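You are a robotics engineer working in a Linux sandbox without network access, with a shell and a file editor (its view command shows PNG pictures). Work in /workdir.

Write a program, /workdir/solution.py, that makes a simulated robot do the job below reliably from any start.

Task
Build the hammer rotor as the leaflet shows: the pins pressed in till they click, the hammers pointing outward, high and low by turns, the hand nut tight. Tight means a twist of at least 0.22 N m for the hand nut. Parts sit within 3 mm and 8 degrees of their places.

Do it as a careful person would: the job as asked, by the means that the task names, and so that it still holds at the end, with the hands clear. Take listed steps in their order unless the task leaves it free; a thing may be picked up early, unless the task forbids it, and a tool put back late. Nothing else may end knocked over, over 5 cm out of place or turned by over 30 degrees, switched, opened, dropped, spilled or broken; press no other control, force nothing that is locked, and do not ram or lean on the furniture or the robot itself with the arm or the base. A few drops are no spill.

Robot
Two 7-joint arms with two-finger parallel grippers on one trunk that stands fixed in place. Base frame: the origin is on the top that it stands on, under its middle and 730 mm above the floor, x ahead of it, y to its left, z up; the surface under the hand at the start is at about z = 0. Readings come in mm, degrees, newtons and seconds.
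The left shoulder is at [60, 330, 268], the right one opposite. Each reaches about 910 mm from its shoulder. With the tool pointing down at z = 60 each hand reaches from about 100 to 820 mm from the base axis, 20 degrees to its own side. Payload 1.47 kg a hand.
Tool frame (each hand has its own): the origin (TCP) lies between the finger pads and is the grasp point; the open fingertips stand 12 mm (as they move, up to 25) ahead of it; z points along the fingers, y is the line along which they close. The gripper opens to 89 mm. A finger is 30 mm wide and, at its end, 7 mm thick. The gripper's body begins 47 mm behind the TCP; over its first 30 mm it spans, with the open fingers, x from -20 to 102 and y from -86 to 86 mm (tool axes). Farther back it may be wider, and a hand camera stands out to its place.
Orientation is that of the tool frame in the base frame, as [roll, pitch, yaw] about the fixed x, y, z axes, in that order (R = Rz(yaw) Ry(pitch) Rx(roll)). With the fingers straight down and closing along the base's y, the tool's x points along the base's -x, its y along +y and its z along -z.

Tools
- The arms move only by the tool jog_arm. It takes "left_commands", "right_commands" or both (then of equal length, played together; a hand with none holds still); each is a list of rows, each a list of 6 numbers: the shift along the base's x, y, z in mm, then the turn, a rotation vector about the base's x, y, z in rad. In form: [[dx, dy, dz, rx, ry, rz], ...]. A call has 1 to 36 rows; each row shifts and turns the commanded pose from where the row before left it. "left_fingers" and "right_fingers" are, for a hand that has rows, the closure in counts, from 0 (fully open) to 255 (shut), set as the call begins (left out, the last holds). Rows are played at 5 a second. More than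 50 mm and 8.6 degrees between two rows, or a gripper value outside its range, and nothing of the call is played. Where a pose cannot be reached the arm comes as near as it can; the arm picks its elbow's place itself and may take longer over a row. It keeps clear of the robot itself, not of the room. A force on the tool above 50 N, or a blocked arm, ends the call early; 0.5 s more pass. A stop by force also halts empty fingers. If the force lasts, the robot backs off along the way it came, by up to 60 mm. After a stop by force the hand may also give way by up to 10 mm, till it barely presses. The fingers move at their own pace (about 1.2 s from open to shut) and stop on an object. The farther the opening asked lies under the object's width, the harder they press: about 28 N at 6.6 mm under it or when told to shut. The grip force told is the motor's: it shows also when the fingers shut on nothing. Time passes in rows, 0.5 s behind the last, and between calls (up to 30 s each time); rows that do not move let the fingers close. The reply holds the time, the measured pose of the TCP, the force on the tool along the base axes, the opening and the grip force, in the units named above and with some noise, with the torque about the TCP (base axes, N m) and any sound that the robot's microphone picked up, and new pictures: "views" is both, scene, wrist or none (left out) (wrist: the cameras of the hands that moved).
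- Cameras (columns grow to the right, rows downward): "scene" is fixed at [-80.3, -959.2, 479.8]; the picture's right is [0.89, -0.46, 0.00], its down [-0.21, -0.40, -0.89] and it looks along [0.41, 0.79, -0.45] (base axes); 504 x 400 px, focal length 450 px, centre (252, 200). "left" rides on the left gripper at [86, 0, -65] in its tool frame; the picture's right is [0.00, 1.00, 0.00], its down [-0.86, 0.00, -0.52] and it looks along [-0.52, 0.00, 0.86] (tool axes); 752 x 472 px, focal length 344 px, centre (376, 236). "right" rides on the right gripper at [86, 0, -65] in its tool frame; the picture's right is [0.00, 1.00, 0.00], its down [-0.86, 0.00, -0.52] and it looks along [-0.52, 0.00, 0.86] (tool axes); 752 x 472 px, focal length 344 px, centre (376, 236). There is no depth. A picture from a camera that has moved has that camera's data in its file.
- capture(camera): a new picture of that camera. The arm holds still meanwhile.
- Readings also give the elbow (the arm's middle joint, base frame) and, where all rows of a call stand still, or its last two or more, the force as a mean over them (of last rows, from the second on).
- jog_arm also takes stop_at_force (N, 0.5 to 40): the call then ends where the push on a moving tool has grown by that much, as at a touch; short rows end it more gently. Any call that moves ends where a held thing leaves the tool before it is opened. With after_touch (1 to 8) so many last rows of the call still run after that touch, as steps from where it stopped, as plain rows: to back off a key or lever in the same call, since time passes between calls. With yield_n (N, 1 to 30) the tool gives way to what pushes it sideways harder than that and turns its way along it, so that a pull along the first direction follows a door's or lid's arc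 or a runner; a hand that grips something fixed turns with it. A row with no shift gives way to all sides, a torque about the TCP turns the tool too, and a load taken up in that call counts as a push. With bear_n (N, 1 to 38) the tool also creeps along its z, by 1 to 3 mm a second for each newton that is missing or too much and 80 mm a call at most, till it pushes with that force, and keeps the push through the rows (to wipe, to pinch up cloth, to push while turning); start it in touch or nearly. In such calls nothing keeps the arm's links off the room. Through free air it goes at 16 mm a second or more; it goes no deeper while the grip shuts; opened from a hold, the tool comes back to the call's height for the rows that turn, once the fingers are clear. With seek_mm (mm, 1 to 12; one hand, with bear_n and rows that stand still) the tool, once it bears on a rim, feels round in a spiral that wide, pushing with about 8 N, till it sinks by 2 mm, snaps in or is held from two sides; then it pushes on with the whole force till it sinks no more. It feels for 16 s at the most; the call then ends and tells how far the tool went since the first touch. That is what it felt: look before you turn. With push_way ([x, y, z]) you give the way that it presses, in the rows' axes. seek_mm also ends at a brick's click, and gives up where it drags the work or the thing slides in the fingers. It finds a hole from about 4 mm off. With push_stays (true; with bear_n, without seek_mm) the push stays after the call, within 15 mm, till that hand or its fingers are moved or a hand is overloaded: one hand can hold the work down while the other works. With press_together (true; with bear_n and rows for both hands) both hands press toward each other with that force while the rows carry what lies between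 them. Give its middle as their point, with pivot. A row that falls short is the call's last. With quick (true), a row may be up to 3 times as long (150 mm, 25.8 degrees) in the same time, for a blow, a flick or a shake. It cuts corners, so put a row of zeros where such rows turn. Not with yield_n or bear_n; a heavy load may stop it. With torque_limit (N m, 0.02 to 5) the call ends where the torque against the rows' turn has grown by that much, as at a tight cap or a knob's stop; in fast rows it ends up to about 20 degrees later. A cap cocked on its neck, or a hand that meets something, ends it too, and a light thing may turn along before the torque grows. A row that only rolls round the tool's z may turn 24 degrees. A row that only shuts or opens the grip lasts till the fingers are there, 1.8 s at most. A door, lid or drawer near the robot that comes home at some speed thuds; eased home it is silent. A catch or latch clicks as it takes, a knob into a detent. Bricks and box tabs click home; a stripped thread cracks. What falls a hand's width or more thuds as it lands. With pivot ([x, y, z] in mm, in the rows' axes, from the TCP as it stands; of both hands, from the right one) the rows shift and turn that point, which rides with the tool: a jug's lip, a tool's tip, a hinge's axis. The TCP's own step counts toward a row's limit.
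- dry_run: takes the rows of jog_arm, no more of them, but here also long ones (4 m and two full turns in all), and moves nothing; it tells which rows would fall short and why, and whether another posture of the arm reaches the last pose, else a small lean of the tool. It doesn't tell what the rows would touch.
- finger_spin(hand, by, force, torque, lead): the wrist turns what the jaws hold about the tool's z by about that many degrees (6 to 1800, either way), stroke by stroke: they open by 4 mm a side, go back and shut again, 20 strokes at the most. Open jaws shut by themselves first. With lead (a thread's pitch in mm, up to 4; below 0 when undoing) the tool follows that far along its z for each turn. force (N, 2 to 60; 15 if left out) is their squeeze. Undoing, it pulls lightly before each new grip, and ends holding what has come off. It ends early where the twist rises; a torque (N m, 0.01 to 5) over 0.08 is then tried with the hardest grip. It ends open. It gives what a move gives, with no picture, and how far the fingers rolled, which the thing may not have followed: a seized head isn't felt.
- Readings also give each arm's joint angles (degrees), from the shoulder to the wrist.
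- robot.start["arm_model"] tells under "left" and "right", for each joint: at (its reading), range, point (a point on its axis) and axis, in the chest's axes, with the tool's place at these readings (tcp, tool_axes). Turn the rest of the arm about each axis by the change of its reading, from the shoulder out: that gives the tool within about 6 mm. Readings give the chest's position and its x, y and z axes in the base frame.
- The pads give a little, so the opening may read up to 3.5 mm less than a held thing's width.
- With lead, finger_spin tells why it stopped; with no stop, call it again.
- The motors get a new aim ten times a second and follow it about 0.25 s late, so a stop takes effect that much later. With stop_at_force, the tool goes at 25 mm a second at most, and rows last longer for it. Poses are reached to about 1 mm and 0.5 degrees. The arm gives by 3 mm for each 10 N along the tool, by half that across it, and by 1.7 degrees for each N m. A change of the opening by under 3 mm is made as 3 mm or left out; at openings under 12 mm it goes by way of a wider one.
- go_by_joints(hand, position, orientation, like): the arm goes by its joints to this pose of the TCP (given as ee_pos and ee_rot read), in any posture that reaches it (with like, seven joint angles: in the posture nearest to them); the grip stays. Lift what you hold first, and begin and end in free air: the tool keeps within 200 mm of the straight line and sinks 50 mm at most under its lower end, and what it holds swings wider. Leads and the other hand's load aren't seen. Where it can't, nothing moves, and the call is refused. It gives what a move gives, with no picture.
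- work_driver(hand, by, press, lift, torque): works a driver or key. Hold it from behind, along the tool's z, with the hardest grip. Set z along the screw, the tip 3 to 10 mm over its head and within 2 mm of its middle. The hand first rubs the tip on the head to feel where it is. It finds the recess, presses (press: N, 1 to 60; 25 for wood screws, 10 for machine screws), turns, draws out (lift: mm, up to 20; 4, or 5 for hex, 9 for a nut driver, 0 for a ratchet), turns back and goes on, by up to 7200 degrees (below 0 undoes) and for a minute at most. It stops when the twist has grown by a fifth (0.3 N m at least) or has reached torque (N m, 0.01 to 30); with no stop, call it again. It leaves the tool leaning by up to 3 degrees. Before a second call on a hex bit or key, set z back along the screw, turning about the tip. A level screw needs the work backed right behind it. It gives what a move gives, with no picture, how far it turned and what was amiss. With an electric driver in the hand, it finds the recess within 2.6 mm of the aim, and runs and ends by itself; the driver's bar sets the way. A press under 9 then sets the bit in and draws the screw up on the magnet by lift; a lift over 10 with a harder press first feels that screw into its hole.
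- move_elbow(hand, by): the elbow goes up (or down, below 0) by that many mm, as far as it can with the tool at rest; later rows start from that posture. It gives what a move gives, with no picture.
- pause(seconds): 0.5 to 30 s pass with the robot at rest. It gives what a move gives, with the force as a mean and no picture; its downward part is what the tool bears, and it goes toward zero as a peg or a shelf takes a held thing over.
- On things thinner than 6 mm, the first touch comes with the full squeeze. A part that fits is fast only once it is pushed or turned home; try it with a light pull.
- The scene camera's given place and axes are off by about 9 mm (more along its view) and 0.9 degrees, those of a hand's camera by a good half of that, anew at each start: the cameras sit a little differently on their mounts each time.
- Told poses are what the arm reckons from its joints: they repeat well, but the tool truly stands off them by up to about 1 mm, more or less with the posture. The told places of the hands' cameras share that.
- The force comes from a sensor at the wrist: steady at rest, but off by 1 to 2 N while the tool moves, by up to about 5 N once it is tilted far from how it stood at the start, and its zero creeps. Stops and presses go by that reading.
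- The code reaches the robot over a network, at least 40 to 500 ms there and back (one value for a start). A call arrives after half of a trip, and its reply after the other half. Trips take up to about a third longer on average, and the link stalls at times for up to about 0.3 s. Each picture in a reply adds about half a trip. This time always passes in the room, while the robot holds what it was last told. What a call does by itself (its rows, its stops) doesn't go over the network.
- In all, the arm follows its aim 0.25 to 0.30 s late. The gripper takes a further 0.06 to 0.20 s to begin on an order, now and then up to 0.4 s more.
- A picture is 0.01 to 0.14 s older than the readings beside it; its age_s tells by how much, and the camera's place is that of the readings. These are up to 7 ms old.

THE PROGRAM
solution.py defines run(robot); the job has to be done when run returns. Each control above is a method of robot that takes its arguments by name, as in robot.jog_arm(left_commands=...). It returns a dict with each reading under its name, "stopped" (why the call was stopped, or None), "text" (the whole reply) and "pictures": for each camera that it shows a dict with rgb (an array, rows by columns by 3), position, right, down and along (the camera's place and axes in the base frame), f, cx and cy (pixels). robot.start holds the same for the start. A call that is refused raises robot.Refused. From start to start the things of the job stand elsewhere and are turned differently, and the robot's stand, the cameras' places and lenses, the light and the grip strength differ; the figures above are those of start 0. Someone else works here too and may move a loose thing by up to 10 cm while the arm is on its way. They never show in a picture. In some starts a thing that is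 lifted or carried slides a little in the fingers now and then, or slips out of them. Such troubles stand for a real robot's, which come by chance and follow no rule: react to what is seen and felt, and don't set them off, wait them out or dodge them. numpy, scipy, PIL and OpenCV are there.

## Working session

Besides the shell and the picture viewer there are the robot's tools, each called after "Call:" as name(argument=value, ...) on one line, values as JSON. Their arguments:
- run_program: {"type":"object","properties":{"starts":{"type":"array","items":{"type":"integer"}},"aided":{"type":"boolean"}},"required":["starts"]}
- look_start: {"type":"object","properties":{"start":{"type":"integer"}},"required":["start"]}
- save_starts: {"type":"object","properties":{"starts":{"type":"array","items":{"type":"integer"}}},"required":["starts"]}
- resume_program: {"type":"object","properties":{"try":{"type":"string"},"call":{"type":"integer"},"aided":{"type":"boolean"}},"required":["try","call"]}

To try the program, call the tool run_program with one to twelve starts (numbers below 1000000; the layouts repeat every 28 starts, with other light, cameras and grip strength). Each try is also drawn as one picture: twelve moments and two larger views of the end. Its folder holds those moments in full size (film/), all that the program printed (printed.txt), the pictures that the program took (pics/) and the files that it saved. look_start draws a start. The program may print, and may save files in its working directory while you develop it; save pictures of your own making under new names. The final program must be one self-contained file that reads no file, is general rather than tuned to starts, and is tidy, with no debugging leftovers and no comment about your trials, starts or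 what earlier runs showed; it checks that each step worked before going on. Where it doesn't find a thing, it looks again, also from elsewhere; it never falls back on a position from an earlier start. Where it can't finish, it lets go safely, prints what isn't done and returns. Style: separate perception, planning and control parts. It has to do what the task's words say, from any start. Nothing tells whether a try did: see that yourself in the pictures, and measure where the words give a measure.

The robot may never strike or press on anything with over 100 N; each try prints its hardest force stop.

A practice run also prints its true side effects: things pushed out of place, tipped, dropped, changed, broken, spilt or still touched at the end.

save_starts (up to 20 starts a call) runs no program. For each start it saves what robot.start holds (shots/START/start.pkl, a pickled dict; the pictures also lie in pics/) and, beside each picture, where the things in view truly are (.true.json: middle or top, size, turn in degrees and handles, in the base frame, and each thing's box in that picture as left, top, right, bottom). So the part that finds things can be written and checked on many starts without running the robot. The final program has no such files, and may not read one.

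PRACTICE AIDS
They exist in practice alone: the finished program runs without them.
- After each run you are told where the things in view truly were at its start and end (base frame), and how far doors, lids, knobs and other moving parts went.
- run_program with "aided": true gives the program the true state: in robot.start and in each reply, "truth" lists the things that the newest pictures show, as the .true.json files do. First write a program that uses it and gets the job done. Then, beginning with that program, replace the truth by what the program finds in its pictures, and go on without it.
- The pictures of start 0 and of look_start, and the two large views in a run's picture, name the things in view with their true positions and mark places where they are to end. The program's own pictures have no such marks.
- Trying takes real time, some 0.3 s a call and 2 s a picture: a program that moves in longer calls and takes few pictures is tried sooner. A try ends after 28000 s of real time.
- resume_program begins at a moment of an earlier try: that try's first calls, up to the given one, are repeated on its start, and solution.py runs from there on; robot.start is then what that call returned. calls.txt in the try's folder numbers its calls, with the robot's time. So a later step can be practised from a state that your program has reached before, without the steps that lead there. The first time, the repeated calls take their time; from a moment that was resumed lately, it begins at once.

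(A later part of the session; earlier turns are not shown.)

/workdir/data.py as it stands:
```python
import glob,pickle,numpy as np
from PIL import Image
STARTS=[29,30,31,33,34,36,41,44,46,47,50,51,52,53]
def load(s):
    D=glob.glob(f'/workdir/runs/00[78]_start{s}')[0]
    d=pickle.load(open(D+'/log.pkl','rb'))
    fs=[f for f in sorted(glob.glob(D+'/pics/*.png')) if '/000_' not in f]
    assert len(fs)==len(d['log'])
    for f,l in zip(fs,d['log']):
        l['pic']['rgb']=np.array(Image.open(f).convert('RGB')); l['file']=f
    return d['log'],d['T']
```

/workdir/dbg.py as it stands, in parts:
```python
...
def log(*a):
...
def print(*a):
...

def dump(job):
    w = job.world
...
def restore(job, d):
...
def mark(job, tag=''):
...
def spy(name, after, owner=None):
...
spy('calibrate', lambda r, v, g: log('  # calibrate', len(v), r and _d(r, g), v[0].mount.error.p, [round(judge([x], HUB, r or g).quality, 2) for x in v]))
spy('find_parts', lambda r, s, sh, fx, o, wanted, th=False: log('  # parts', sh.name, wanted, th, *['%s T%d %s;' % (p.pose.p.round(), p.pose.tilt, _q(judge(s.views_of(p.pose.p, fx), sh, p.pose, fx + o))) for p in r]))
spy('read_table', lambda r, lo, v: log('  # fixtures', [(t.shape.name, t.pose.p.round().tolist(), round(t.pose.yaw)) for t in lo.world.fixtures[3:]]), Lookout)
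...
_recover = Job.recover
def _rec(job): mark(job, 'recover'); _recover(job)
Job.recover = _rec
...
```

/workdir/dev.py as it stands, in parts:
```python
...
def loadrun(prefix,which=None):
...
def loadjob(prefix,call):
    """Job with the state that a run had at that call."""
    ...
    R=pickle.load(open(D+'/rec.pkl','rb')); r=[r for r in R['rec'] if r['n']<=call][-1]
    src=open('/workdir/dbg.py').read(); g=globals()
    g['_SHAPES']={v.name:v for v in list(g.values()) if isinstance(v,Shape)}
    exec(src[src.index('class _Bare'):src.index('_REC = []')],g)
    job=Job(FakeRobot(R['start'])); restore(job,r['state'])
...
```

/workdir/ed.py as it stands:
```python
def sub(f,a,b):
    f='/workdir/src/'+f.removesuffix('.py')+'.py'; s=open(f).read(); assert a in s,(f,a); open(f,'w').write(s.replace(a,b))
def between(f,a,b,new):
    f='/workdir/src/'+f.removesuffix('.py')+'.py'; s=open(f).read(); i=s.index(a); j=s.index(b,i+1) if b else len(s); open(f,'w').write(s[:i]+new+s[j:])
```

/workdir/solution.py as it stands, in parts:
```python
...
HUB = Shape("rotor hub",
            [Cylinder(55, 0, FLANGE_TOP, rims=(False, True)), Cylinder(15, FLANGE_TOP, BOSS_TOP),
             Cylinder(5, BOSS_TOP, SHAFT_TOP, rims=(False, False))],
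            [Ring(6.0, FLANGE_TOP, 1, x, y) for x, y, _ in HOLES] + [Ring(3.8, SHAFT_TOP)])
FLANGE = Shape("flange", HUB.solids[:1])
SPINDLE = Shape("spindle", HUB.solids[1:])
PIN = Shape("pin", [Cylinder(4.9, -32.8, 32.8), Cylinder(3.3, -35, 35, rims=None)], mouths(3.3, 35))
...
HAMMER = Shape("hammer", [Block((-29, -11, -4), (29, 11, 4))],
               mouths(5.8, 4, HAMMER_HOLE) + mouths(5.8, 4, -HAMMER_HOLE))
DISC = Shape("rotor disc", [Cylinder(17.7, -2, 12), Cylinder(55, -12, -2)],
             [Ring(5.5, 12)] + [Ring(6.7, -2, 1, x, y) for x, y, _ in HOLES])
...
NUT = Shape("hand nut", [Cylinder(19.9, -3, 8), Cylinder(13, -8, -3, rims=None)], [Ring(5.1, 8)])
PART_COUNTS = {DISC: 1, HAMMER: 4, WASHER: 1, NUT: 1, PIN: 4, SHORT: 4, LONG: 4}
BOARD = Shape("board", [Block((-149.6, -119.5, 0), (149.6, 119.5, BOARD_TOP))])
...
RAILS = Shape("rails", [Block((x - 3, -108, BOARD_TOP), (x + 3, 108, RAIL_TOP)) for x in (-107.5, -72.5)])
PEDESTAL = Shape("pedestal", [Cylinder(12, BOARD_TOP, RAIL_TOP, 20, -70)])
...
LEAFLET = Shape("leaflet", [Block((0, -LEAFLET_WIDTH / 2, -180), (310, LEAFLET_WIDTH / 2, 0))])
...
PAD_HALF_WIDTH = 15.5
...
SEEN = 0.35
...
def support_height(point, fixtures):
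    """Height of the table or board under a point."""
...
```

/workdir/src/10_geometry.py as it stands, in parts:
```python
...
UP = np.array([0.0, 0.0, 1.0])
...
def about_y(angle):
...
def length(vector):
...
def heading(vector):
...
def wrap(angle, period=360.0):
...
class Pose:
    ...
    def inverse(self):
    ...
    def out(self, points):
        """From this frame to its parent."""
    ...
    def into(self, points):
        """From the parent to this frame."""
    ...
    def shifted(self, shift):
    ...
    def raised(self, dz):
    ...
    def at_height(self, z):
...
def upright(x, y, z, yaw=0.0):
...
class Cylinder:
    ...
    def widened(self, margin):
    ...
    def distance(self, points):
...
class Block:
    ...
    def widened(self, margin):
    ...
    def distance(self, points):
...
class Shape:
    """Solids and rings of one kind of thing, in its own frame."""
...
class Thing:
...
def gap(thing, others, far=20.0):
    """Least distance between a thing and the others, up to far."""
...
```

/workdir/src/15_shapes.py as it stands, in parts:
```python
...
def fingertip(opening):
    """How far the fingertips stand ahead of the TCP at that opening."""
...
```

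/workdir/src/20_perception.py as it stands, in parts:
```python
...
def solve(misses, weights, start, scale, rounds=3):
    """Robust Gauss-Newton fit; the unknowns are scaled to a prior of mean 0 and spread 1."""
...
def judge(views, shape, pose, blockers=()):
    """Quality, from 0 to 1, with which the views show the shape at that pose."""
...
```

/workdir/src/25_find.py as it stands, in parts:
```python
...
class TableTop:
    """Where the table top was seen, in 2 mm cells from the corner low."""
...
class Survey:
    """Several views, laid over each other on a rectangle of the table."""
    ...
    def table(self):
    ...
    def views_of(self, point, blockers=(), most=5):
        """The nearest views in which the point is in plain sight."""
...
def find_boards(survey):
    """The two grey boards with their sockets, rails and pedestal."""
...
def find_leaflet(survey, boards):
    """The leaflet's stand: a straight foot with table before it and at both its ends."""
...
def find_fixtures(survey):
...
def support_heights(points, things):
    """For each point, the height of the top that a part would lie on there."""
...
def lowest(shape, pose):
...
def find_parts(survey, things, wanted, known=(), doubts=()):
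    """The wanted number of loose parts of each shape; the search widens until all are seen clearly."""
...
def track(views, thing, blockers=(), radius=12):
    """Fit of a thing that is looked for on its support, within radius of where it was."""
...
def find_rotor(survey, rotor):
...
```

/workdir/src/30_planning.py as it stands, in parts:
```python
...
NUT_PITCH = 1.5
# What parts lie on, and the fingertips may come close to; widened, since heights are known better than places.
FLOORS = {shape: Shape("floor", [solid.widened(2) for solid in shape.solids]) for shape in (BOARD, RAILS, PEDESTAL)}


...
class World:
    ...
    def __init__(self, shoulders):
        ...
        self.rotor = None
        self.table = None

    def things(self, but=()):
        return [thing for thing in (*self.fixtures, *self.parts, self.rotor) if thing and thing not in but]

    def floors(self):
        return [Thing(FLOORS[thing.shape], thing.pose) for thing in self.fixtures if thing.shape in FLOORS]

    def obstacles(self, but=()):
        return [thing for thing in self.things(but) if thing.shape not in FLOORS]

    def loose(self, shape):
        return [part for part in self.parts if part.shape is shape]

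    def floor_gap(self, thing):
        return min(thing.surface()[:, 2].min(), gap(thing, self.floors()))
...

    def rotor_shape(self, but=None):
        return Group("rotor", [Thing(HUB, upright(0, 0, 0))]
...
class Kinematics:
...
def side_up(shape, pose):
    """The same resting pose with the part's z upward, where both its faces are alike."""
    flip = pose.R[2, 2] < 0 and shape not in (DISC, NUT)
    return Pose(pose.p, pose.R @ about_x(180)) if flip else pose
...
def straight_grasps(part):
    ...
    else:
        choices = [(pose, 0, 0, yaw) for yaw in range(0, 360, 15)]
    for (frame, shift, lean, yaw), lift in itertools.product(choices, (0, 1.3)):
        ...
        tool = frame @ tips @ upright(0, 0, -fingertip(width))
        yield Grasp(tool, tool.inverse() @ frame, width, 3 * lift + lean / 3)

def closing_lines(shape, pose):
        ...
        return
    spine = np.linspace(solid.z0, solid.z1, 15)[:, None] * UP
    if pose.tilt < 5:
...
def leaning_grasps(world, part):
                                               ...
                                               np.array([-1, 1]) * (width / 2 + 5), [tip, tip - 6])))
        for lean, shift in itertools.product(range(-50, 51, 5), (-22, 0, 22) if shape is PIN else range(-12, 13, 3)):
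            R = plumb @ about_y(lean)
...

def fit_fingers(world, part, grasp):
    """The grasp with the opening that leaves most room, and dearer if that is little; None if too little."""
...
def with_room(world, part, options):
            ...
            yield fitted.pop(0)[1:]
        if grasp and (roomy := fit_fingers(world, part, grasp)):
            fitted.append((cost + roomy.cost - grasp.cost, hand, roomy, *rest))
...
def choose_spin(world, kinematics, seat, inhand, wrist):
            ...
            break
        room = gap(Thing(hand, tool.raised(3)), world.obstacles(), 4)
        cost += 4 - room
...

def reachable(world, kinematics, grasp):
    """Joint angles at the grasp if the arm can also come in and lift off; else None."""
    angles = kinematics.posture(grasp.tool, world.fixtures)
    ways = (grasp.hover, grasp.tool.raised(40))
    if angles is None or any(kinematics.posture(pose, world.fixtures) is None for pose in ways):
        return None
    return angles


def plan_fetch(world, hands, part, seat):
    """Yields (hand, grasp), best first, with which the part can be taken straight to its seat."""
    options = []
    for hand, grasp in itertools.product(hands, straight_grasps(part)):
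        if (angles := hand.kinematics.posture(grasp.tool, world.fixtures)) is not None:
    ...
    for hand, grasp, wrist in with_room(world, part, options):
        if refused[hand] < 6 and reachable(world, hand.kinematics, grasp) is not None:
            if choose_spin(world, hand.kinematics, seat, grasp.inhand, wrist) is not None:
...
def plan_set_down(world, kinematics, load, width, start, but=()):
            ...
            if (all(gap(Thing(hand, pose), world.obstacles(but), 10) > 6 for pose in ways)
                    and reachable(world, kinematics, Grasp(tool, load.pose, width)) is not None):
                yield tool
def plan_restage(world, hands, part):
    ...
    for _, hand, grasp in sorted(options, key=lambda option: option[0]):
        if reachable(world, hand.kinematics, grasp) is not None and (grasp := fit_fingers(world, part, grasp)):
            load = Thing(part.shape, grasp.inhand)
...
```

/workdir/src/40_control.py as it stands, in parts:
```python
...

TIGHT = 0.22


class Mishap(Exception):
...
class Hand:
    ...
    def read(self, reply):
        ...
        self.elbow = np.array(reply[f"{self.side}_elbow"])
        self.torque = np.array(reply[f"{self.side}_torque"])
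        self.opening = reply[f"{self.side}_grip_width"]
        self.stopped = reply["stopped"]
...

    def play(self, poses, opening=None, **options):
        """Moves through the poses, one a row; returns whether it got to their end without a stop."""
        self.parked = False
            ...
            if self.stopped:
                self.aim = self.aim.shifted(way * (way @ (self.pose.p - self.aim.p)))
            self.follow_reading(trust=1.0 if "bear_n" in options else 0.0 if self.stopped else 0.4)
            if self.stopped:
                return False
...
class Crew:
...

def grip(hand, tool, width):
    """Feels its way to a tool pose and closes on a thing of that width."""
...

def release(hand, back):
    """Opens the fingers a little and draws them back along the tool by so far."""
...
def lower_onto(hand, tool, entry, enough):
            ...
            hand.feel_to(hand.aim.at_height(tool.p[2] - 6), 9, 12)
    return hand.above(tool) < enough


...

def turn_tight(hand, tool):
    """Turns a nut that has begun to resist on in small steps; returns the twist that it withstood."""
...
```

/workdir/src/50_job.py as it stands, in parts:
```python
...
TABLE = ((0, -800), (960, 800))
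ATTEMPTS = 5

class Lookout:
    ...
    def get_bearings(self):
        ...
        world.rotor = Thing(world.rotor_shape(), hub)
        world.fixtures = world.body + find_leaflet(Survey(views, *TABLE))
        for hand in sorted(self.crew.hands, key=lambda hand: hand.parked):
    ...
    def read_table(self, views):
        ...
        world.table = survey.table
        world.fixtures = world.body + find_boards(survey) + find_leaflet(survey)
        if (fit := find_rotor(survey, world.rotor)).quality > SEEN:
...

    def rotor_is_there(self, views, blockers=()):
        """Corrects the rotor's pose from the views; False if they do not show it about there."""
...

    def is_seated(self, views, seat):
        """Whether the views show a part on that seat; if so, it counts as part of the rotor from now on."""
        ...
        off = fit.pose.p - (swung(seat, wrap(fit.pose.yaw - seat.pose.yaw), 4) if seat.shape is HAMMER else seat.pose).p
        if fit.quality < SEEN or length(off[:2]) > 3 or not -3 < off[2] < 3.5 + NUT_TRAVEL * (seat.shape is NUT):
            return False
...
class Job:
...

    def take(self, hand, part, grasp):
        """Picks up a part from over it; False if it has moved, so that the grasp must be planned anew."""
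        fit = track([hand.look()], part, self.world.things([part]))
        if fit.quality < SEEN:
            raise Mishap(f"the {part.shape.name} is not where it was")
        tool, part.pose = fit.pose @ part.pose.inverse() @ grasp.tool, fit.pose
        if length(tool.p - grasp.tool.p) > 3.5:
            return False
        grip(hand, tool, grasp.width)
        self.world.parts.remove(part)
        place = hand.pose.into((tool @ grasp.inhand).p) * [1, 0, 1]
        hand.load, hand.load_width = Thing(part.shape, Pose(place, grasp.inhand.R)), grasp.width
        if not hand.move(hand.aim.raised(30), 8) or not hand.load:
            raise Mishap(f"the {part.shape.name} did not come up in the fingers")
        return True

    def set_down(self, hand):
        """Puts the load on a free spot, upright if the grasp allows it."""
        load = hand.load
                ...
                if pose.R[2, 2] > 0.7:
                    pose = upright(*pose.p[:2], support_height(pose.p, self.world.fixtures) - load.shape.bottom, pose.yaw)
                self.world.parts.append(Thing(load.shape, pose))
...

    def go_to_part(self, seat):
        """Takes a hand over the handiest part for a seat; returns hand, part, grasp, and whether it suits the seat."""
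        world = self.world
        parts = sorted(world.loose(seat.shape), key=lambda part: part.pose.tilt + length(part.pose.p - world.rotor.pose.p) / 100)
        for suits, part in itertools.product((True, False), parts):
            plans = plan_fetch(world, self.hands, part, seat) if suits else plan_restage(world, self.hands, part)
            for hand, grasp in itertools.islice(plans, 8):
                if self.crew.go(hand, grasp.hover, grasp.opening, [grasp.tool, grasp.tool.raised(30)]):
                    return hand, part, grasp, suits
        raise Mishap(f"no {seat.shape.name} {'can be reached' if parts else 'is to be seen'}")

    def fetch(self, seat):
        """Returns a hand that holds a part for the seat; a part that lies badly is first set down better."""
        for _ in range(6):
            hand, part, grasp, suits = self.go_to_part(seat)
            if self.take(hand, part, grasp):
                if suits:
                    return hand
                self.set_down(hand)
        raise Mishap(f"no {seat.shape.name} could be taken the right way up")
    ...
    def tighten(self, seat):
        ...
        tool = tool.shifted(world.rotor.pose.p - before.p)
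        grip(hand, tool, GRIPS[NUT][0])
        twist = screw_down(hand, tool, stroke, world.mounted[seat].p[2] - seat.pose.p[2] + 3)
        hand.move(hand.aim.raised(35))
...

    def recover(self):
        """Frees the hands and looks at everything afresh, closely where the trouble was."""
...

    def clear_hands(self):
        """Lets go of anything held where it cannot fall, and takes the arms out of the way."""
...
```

```bash
cd /workdir && grep -h "torque_limit.*STOP" runs/020_start82/log.txt | sed -E 's/.*STOP//' | head -2; python3 - <<'E'
from ed import *
# ---- planning
sub('30_planning','shape not in (DISC, NUT)','shape not in (PIN, DISC, NUT)')
sub('30_planning','''        self.table = None
''','''        self.table = None
        self.doubts = []
        self.failed_grasps = []
''')
sub('30_planning','''    def rotor_shape(self, but=None):''','''    def has_failed(self, hand, tool):
        """Whether a grasp much like this one was refused or went wrong."""
        return any(other is hand and length(pose.p - tool.p) < 15 and np.sum(pose.R * tool.R) > 1 + 2 * math.cos(0.3)
                   for other, pose in self.failed_grasps)

    def rotor_shape(self, but=None):''')
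sub('30_planning','''choices = [(pose, 0, 0, yaw) for yaw in range(0, 360, 15)]''','''choices = [(pose @ upright(0, 0, 0, yaw), shift, 0, 0) for yaw in range(0, 360, 15) for shift in (0, -8, 8)]''')
sub('30_planning','''        yield Grasp(tool, tool.inverse() @ frame, width, 3 * lift + lean / 3)''',
'''        inhand = tool.inverse() @ (frame if shape is HAMMER else pose)
        yield Grasp(tool, inhand, width, 3 * lift + lean / 3 + 0.8 * abs(shift))''')
between('30_planning','''        for lean, shift in itertools.product(range(-50''','def fit_fingers','''        for lean in range(-55, 56, 5):
            R, grasps = plumb @ about_y(lean), []
            for shift in (-20, 0, 20) if shape is PIN else range(-12, 13, 3):
                lag = PAD_HALF_WIDTH * np.sign(R[2, 0]) * R[:, 0] * (shape is PIN and pose.tilt > 45 and abs(lean) > 15)
                tool = Pose(contacts.mean(0) + shift * sideways + lag - tip * R[:, 2], R)
                sinks = np.arange(8, -12, -0.5) if shape is not DISC else np.array([5.5 - 15.5 * abs(R[2, 0])])
                trials = tool.out(tips) - sinks[:, None, None] * UP
                room = np.min([trials[..., 2]] + [floor.distance(trials) for floor in floors], axis=(0, 2))
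                tool = tool.raised(-sinks[np.argmax(room > FLOOR_ROOM)])
                x, _, z = tool.into(contacts).T
                held = np.clip(np.minimum(PAD_HALF_WIDTH - np.abs(x), tip - z) / 3, 0, 1).mean()
                held *= 6 if shape is PIN and width < PIN.top else 1
                if held > 0.3 and room.max() > FLOOR_ROOM:
                    cost = 25 * (1 - min(held, 0.8)) + (lean / 20) ** 2 + abs(shift) / 50
                    grasps.append(Grasp(tool, tool.inverse() @ pose, width, cost))
            yield from dict.fromkeys(grasps[:1] + sorted(grasps, key=lambda grasp: grasp.cost)[:1] + grasps[-1:])


''')
sub('30_planning','np.linspace(solid.z0, solid.z1, 15)','np.linspace(solid.z0, solid.z1, 41)')
sub('30_planning','''        return [Thing(FLOORS[thing.shape], thing.pose) for thing in self.fixtures if thing.shape in FLOORS]

    def obstacles(self, but=()):
        return [thing for thing in self.things(but) if thing.shape not in FLOORS]
''','''        return [Thing(FLOORS[thing.shape], thing.pose)
                for thing in self.fixtures + [Thing(FLANGE, self.rotor.pose)] if thing.shape in FLOORS]

    def obstacles(self, but=()):
        """Everything but the floors."""
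        members = [Thing(SPINDLE if member.shape is HUB else member.shape, self.rotor.pose @ member.pose)
                   for member in self.rotor.shape.members]
        return [thing for thing in self.things([self.rotor, *but]) if thing.shape not in FLOORS] + members
''')
sub('30_planning','''FLOORS = {shape: Shape("floor", [solid.widened(2) for solid in shape.solids]) for shape in (BOARD, RAILS, PEDESTAL)}''',
'''FLOORS = {shape: Shape("floor", [solid.widened(2) for solid in shape.solids])
          for shape in (BOARD, RAILS, PEDESTAL, FLANGE)}''')
sub('30_planning','''        room = gap(Thing(hand, tool.raised(3)), world.obstacles(), 4)''','''        room = gap(Thing(hand, tool.raised(3)), world.things(), 4) * (lowest(hand, tool) > 10)''')
sub('30_planning','''        if grasp and (roomy := fit_fingers(world, part, grasp)):''','''        if grasp and not world.has_failed(hand, grasp.tool) and (roomy := fit_fingers(world, part, grasp)):''')
sub('30_planning','''    options = []
    for hand, grasp in itertools.product(hands, straight_grasps(part)):''','''    options, grasps = [], straight_grasps(part)
    if part.shape is PIN and part.pose.tilt > 45:
        grasps = [grasp for grasp in leaning_grasps(world, part)
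                  if grasp.inhand.R[2, 2] < -0.6 and grasp.inhand.into([0, 0, fingertip(grasp.width)])[2] > 0]
    for hand, grasp in itertools.product(hands, grasps):''')
sub('30_planning','''        if refused[hand] < 6 and reachable(''','''        if refused[hand] < 6 and not world.has_failed(hand, grasp.tool) and reachable(''')
sub('30_planning','''        if reachable(world, hand.kinematics, grasp) is not None and (grasp := fit_fingers(world, part, grasp)):''',
'''        if (not world.has_failed(hand, grasp.tool) and reachable(world, hand.kinematics, grasp)
                and (grasp := fit_fingers(world, part, grasp))):''')
between('30_planning','def reachable(','def plan_fetch','''def reachable(world, kinematics, grasp):
    """Whether the arm can come in to the grasp and lift off from it."""
    return all(kinematics.posture(pose, world.fixtures) is not None
               for pose in (grasp.tool, grasp.hover, grasp.tool.raised(40)))


''')
sub('30_planning','reachable(world, hand.kinematics, grasp) is not None:','reachable(world, hand.kinematics, grasp):')
sub('30_planning','''                    and reachable(world, kinematics, Grasp(tool, load.pose, width)) is not None):''',
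'''                    and world.floor_gap(Thing(hand, tool)) > 0 and reachable(world, kinematics, Grasp(tool, load.pose, width))):''')

# ---- control
sub('40_control','''        self.torque = np.array(reply[f"{self.side}_torque"])
''','''        self.upward_force, self.twist = reply[f"{self.side}_force"][2], reply[f"{self.side}_torque"][2]
''')
sub('40_control','''    def play(self, poses, opening=None, **options):
        """Moves through the poses, one a row; returns whether it got to their end without a stop."""''',
'''    def play(self, poses, opening=None, strained=False, **options):
        """Moves through the poses, one a row; returns whether it got to their end without a stop.

        A strained hand holds on to something that bends the arm, so that its reading tells nothing of its aim.
        """''')
sub('40_control','''            self.follow_reading(trust=1.0 if "bear_n" in options else 0.0 if self.stopped else 0.4)
''','''            if not strained:
                self.follow_reading(trust=1.0 if "bear_n" in options else 0.0 if self.stopped else 0.4)
''')
sub('40_control','''    return hand.above(tool) < enough
''','''    return -DEEPEST < hand.above(tool) < enough
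''')
sub('40_control','TIGHT = 0.22\n','TIGHT = 0.22\nDEEPEST = 8.0\n')
between('40_control','def turn_tight',None,'''def turn_tight(hand, tool, idle_force, idle_twist):
    """Turns a nut that resists in small steps, bearing on it to keep the hub still; returns the twist withstood."""
    twists, withstood, depth = [], 0.0, 0.0
    for angle in range(3, 49, 3):
        missing = 3 + angle / 8 - (hand.upward_force - idle_force)
        depth = min(depth + np.clip(missing / 4, -0.5, 1.0), 5.0)
        if not hand.play([tool @ upright(0, 0, depth, step) for step in (angle - 1.5, angle, angle, angle)], strained=True):
            break
        twists.append(hand.twist - idle_twist)
        if len(twists) >= 3:
            withstood = max(withstood, np.median(twists[-3:]))
            if withstood > 1.4 * TIGHT or (len(twists) > 4 and withstood < 0.35 * TIGHT):
                break
    return withstood


def screw_down(hand, tool, stroke, travel):
    """Runs the nut between the open fingers down by up to so far, stroke by stroke; returns the twist withstood."""
    end, resists, twists = tool.p[2] - travel, False, [0.0]
    while True:
        idle = hand.upward_force, hand.twist
        close_on(hand, GRIPS[NUT][0])
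        if resists:
            twist = turn_tight(hand, tool, *idle)
            angle, resists = wrap(tool.yaw - hand.aim.yaw), twist > 0.5 * TIGHT
            twists += [twist] * int(resists)
        else:
            angle, wrist = stroke, hand.angles[6]
            poses = [screwed(tool, step) for step in np.linspace(0, stroke, math.ceil(stroke / 22) + 1)[1:]]
            if not hand.play(poses, strained=True, torque_limit=0.5 * TIGHT):
                rolled = abs(hand.angles[6] - wrist)
                angle = rolled + wrap(tool.yaw - hand.pose.yaw - rolled)
                hand.aim = screwed(tool, angle)
            resists = bool(hand.stopped) or hand.twist - idle[1] > 0.5 * TIGHT
        hand.set_opening(GRIPS[NUT][0] + 10)
        hand.follow_reading(0.4)
        tool = tool.raised(-NUT_PITCH * angle / 360)
        if max(twists) > 1.3 * TIGHT or len(twists) > 3 or tool.p[2] < end:
            return max(twists)
        if not hand.play([tool @ upright(0, 0, 0, back) for back in np.linspace(angle, 0, math.ceil(abs(angle) / 22) + 1)]):
            raise Mishap(f"the hand was stopped at the nut: {hand.stopped}")
''')
between('40_control','def grip(','def release(','''def reach_in(hand, tool):
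    """Feels its way to a tool pose with the fingers open."""
    if hand.feel_to(tool, 6):
        if length(hand.pose.p - tool.p) > 2.5:
            raise Mishap("the fingers met something on their way in")
        hand.move(hand.aim.raised(FLOOR_ROOM))


def close_on(hand, width):
    """Closes the fingers on a thing of that width."""
    opening = hand.opening
    hand.set_opening(0)
    if not width - 3.5 < (found := hand.opening) < width + 2:
        hand.set_opening(opening)
        raise Mishap(f"the fingers closed to {found:.0f} mm instead of {width:.0f} mm")


''')

# ---- job
sub('50_job','ATTEMPTS = 5','ATTEMPTS = 8')
sub('50_job','world.body + find_leaflet(Survey(views, *TABLE))','world.body + find_fixtures(Survey(views, *TABLE))')
between('50_job','''        world.fixtures = world.body + find_boards(survey)''','    def rotor_is_there','''        world.fixtures = max(world.body + find_fixtures(survey), world.fixtures, key=len)
        if (fit := find_rotor(survey, world.rotor)).quality > SEEN:
            world.rotor.pose = fit.pose
        known, world.parts = world.parts, []
        wanted = {shape: world.missing(shape) for shape in PART_COUNTS}
        world.parts = find_parts(survey, world.things(), wanted, known, world.doubts)

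''')
between('50_job','    def take(self','        self.world.parts.remove(part)','''    def take(self, hand, part, grasp):
        """Picks up a part from over it; False if it has moved, so that the grasp must be planned anew."""
        fit = track([hand.look()], part, self.world.things([part]))
        tool = fit.pose @ part.pose.inverse() @ grasp.tool
        try:
            if fit.quality < SEEN:
                raise Mishap(f"the {part.shape.name} is not where it was")
            part.pose = fit.pose
            if length(tool.p - grasp.tool.p) > 3.5:
                return False
            reach_in(hand, tool)
            close_on(hand, grasp.width)
        except Mishap:
            self.world.doubts.append(part.pose.p)
            self.world.failed_grasps.append((hand, grasp.tool))
            hand.move(grasp.hover)
            raise
''')
sub('50_job','support_height(pose.p, self.world.fixtures)','support_heights(pose.p, self.world.fixtures)')
between('50_job','    def go_to_part(','    def fetch(','''    def go_to_part(self, seat):
        """Takes a hand over the handiest part for a seat, or else over a part that is in the way of one.

        Returns the hand, the part, the grasp, and whether that grasp takes the part straight to the seat.
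        """
        world = self.world
        parts = sorted(world.loose(seat.shape), key=lambda part: part.pose.tilt + length(part.pose.p - world.rotor.pose.p) / 100)
        in_the_way = sorted((other for other in world.parts if other not in parts and gap(other, parts, 40) < 40),
                            key=lambda other: gap(other, parts, 40))
        for suits, part in [(True, part) for part in parts] + [(False, part) for part in parts + in_the_way]:
            for hand, grasp in plan_fetch(world, self.hands, part, seat) if suits else plan_restage(world, self.hands, part):
                if self.crew.go(hand, grasp.hover, grasp.opening, [grasp.tool, grasp.tool.raised(30)]):
                    return hand, part, grasp, suits
                world.failed_grasps.append((hand, grasp.tool))
        world.failed_grasps.clear()
        world.doubts += [part.pose.p for part in parts]
        raise Mishap(f"no {seat.shape.name} {'can be reached' if parts else 'is to be seen'}")

''')
sub('50_job','''        grip(hand, tool, GRIPS[NUT][0])
''','''        reach_in(hand, tool)
''')
between('50_job','    def recover(','    def clear_hands','''    def recover(self, seat):
        """Frees the hands and looks at everything afresh, closely where the trouble was."""
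        hand = min(self.hands, key=lambda hand: hand.parked)
        place = (hand.pose @ upright(0, 0, fingertip(hand.opening))).at_height(20).p
        if hand.load:
            self.set_down(hand)
        views = self.lookout.look_round(hand, place)
        if (seat not in self.world.mounted and length((place - self.world.rotor.pose.out(seat.pose.p))[:2]) < 30
                and self.lookout.rotor_is_there(views) and self.lookout.is_seated(views, seat, CLEARLY_SEEN)):
            return
        self.lookout.take_stock(views + self.lookout.survey())

    def persist(self, label, step, seat=None):
        """Does a step, and after a mishap tries it again; the work at a seat from a fresh look at things."""
        for attempt in range(ATTEMPTS):
            try:
                if attempt and seat:
                    self.recover(seat)
                return step(seat) if seat else step()
            except Mishap as mishap:
                print(f"{label}: {mishap}")
        raise Mishap(f"Gave up at: {label}")

    def build(self):
        self.persist("first look", self.lookout.get_bearings)
        for seat in self.seats:
            self.persist(seat.label, self.fill, seat)
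        self.persist("tightening the hand nut", self.finish, self.seats[-1])

''')
sub('50_job','def is_seated(self, views, seat):','def is_seated(self, views, seat, least=SEEN):')
sub('50_job','if fit.quality < SEEN or length(off[:2])','if fit.quality < least or length(off[:2])')
E
python3 - <<'E'
s=open('/workdir/dbg.py').read()
i=s.index("spy('find_parts'"); j=s.index('\n',i)
s=s[:i]+"""spy('find_parts', lambda r, s, th, *a: log('  # parts', *['%s %s%s q%.2f;' % (p.shape.name[:5], ','.join('%.0f' % c for c in p.pose.p), ' T%d' % p.pose.tilt * int(p.pose.tilt > 1), judge(s.views_of(p.pose.p, th), p.shape, p.pose, th).quality) for p in sorted(r, key=lambda p: p.shape.name)]))"""+s[j:]
s=s.replace("def _rec(job): mark(job, 'recover'); _recover(job)","def _rec(job, seat): mark(job, 'recover'); _recover(job, seat)")
open('/workdir/dbg.py','w').write(s)
E
cat > t20.py <<'E'
from dev import *
import pickle
def plans(job,parts=None):
    w=job.world; out=[]
    for p in parts or w.parts:
        seats=[s for s in job.seats if s.shape is p.shape]; seat=([s for s in seats if s not in w.mounted] or seats)[0]; t=time.time()
        r=next(plan_fetch(w,job.hands,p,seat),None); k='D'
        if r is None: r=next(plan_restage(w,job.hands,p),None); k='R'
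        if r and k=='R': k+='' if best_release(p.shape,r[1].inhand,r[1].width)[3] else 'lie'
        if not r or k!='D' or p.pose.tilt>45 or time.time()-t>3: out.append('%s %s T%d %s %.0fs'%(p.shape.name[:5],p.pose.p.round().astype(int).tolist(),p.pose.tilt,r and k+r[0].side[0]+'%d'%r[1].tool.tilt,time.time()-t))
    return '; '.join(out)
if __name__=='__main__':
  for run in sys.argv[1:]:
    R=pickle.load(open(f'runs/{run}/rec.pkl','rb'))['rec']
    ns=[r['n'] for r in R if r['tag']=='view']; ds=[r['n'] for r in R if r['tag'] in('dropped','recover')]
    d=ds[0] if ds and '25' not in run else 0
    V=list(loadrun(run,[n for n in ns if n>d][:19 if d else 16]).values())
    job=loadjob(run,d or 86); job.world.parts=[]; job.world.fixtures=job.world.body; job.lookout.read_table(V)
    print(run,job.world.rotor.pose.p,len(job.world.parts),plans(job))
E
(python3 t20.py 020_start59 019_start5 > v/o1.txt 2>&1 &  python3 t20.py 020_start25 020_start80 >v/o2.txt 2>&1; wait); cat v/o1.txt v/o2.txt
```

```text
 | stopped in row 4 (right hand): the torque grew by the amount asked; the commanded pose is now the measured one
 | stopped in row 3 (right hand): the torque grew by the amount asked; the commanded pose is now the measured one
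020_start59 [358.5  -86.18   0.  ] 18 pin [537, -197, 5] T90 Rlier0 0s; short [429, 21, 5] T0 Dr0 6s; long  [381, -76, 33] T0 Rr0 18s; pin [434, -29, 5] T90 Rlier0 0s; pin [466, 313, 13] T90 Rliel0 1s; long  [584, 159, 9] T90 Rliel0 1s; hamme [399, -212, 13] T17 Rr12 1s; long  [406, 47, 9] T90 Rliel0 5s
019_start5 [ 335.66 -295.64    0.  ] 17 long  [338, -95, 9] T90 Rl35 3s; short [210, 87, 10] T45 Rr14 1s; pin [484, 66, 13] T90 Rliel19 3s
020_start25 [482.83  25.67   0.  ] 19 hand  [881, 110, 16] T0 None 6s; washe [843, 0, 17] T0 Rr35 7s; long  [114, 188, 9] T90 Rlier14 1s; hamme [801, -110, 19] T0 Rr14 1s; hamme [857, -110, 19] T0 Rr30 1s
020_start80 [ 355.08 -108.85    0.  ] 18 pin [538, 224, 5] T90 Rliel0 0s; hamme [278, -33, 4] T0 Rl10 3s; hand  [409, -219, 8] T0 Rliel54 3s; pin [415, 208, 13] T90 Rliel0 0s; pin [417, 8, 5] T90 Rlier0 1s; pin [583, -26, 5] T90 Rlier0 1s; long  [560, 267, 10] T90 Rl35 9s
```

```bash
cd /workdir && python3 - <<'E'
from ed import *
sub('30_planning','held *= 6 if','held *= 11 if')
sub('30_planning','fingertip(grasp.width)])[2] > 0]','fingertip(grasp.width)])[2] > -15]')
sub('40_control','''                self.aim = self.aim.shifted(way * (way @ (self.pose.p - self.aim.p)))
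''','''                on_line = self.aim.shifted(way * (way @ (self.pose.p - self.aim.p)))
                self.aim = self.pose if "the measured one" in self.stopped else on_line
''')
sub('40_control','''                hand.aim = screwed(tool, angle)
''','')
E
cat > t21.py <<'E'
from t20 import *
import dev
src=open('dbg.py').read(); exec(src[src.index('def dump'):src.index('class _Bare')])
def getjob(run):
    import os
    R=pickle.load(open(f'runs/{run}/rec.pkl','rb'))['rec']
    ns=[r['n'] for r in R if r['tag']=='view']; ds=[r['n'] for r in R if r['tag'] in('dropped','recover')]
    d=ds[0] if ds and '25' not in run else 0
    job=loadjob(run,d or 86); f=f'v/job_{run}.pkl'
    if os.path.exists(f):
        st,bare,low=pickle.load(open(f,'rb')); dev.restore(job,st); job.world.table=TableTop(bare,low); return job
    V=list(loadrun(run,[n for n in ns if n>d][:19 if d else 16]).values())
    job.world.parts=[]; job.world.fixtures=job.world.body; job.lookout.read_table(V)
    pickle.dump((dump(job),job.world.table.bare,job.world.table.low),open(f,'wb')); return job
if __name__=='__main__':
  for run in sys.argv[1:]:
    job=getjob(run); print(run,plans(job))
E
(python3 t21.py 020_start59 019_start5 019_start2 > v/o1.txt 2>&1 &  python3 t21.py 020_start25 020_start80 >v/o2.txt 2>&1; wait); cat v/o1.txt v/o2.txt; python3 - <<'E'
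from t21 import *
job=getjob('020_start25'); w=job.world; p=w.loose(NUT)[0]; k=job.hands[1].kinematics
print([(t.shape.name,t.pose.p,t.pose.yaw) for t in w.fixtures if t.shape is LEAFLET])
for g in leaning_grasps(w,p):
    if abs(wrap(heading(g.tool.R[:,2])-k.bearing(p.pose.p)))<8 and g.tool.tilt>28 and g.tool.R[2,0]>0:
        print(round(g.tool.tilt),g.inhand.p,round(k.radius(g.tool.out([0,0,-247]))),[(k.solve(x)[0].round(),k.posture(x,w.fixtures) is not None) for x in (g.tool,g.hover)][0],reachable(w,k,g),bool(fit_fingers(w,p,g)),best_release(NUT,g.inhand,g.width) is not None)
E
```

```text
020_start59 pin [537, -197, 5] T90 Dr40 1s; short [429, 21, 5] T0 Dr0 6s; long  [381, -76, 33] T0 Rr0 18s; pin [434, -29, 5] T90 Dr39 0s; pin [466, 313, 13] T90 Rliel0 2s; long  [584, 159, 9] T90 Rliel0 1s; hamme [399, -212, 13] T17 Rr12 1s; long  [406, 47, 9] T90 Rliel0 5s
019_start5 long  [338, -95, 9] T90 Rl35 3s; short [210, 87, 10] T45 Rr14 1s; pin [484, 66, 13] T90 Rliel19 5s
019_start2 short [81, 234, 5] T0 Rr10 8s; long  [542, 289, 10] T90 Rl35 1s; long  [365, 338, 10] T90 Rl35 1s; long  [333, 53, 10] T90 Rr35 3s
020_start25 hand  [881, 110, 16] T0 None 8s; washe [843, 0, 17] T0 Rr35 9s; long  [114, 188, 9] T90 Rlier14 1s; hamme [801, -110, 19] T0 Rr14 2s; hamme [857, -110, 19] T0 Rr30 2s
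020_start80 pin [538, 224, 5] T90 Dl39 2s; hamme [278, -33, 4] T0 Rl10 3s; hand  [409, -219, 8] T0 Rliel54 3s; pin [415, 208, 13] T90 Dr40 0s; pin [417, 8, 5] T90 Rl34 2s; pin [583, -26, 5] T90 Rlier0 1s; long  [560, 267, 10] T90 Rl35 8s
[('leaflet', array([565.43, 433.43,   0.  ]), -93.29670523241145)]
30 [-10.89   0.    18.87] 726 (array([15., 87.,  0., 19.,  0., 44.,  0.]), False) False False True
30 [-8.29  0.   20.37] 723 (array([15., 85.,  0., 23.,  0., 42.,  0.]), False) False False True
30 [ 2.1   0.   26.37] 711 (array([15., 80.,  0., 31.,  0., 39.,  0.]), False) False False True
35 [-11.26   0.    19.16] 706 (array([15., 82.,  0., 31.,  0., 32., -0.]), False) False False True
35 [-8.81  0.   20.89] 703 (array([15., 79.,  0., 36.,  0., 30., -0.]), False) False False True
35 [-1.43  0.   26.05] 694 (array([15., 74.,  0., 46.,  0., 25., -0.]), False) False False True
40 [-11.44   0.    18.97] 687 (array([15., 75.,  0., 47.,  0., 18., -0.]), False) False False True
40 [-9.14  0.   20.9 ] 684 (array([15., 74.,  0., 49.,  0., 17., -0.]), False) False False True
40 [-4.55  0.   24.75] 678 (array([15., 72.,  0., 53.,  0., 15., -0.]), False) False False True
45 [-11.67   0.    18.7 ] 670 (array([15., 73.,  0., 54.,  0.,  8., -0.]), False) False False True
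45 [-9.55  0.   20.82] 667 (array([15., 72.,  0., 56.,  0.,  7., -0.]), False) False False True
45 [-5.3   0.   25.06] 661 (array([15., 70.,  0., 59.,  0.,  5., -0.]), False) False False True
50 [-11.93   0.    18.34] 654 (array([15., 73.,  0., 58.,  0., -1., -0.]), False) False False True
50 [-10.     0.    20.64] 651 (array([15., 72.,  0., 60.,  0., -2., -0.]), False) False False True
50 [-6.14  0.   25.24] 645 (array([15., 70.,  0., 63.,  0., -3.,  0.]), False) False False True
55 [-11.8    0.    17.61] 640 (array([15., 74.,  0., 60., -0., -9.,  0.]), False) False False True
55 [-10.08   0.    20.07] 637 (array([ 15.,  73.,   0.,  62.,  -0., -10.,   0.]), False) False False True
55 [-6.64  0.   24.98] 631 (array([ 15.,  72.,   0.,  65.,  -0., -11.,   0.]), False) False False True
```

```bash
cd /workdir && wc -l src/*.py && cat mk.py full.py ed.py
```

```text
    16 src/00_head.py
   294 src/10_geometry.py
    78 src/15_shapes.py
   253 src/20_perception.py
   475 src/25_find.py
   545 src/30_planning.py
   261 src/40_control.py
   366 src/50_job.py
  2288 total
"""mk.py final | mk.py exp.py [run_folder call]  -> solution.py"""
import sys,glob,pickle
s=''.join(open(f).read() for f in sorted(glob.glob('/workdir/src/*.py')))
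if sys.argv[1]!='final':
    st=arm=None; off=0
    if len(sys.argv)>2:
        R=pickle.load(open(glob.glob(f'/workdir/runs/{sys.argv[2]}*')[0]+'/rec.pkl','rb')); off=int(sys.argv[3])
        r=[r for r in R['rec'] if r['n']<=off][-1]; st=r['state']; print('state',r['n'],r['tag']); arm=R['start']['arm_model']
        s=s.replace('robot.start["arm_model"]','ARM_MODEL')
    s+=open('/workdir/dbg.py').read()+'\nSTATE = %r\nARM_MODEL = %r\nOFFSET = %d\n'%(st,arm,off)+open(sys.argv[1]).read()
open('/workdir/solution.py','w').write(s); compile(s,'s','exec')
def main(job):
    try:
        job.build(); print('built')
    except Mishap as m:
        print(m, job.undone())
    job.clear_hands()
def sub(f,a,b):
    f='/workdir/src/'+f.removesuffix('.py')+'.py'; s=open(f).read(); assert a in s,(f,a); open(f,'w').write(s.replace(a,b))
def between(f,a,b,new):
    f='/workdir/src/'+f.removesuffix('.py')+'.py'; s=open(f).read(); i=s.index(a); j=s.index(b,i+1) if b else len(s); open(f,'w').write(s[:i]+new+s[j:])
```

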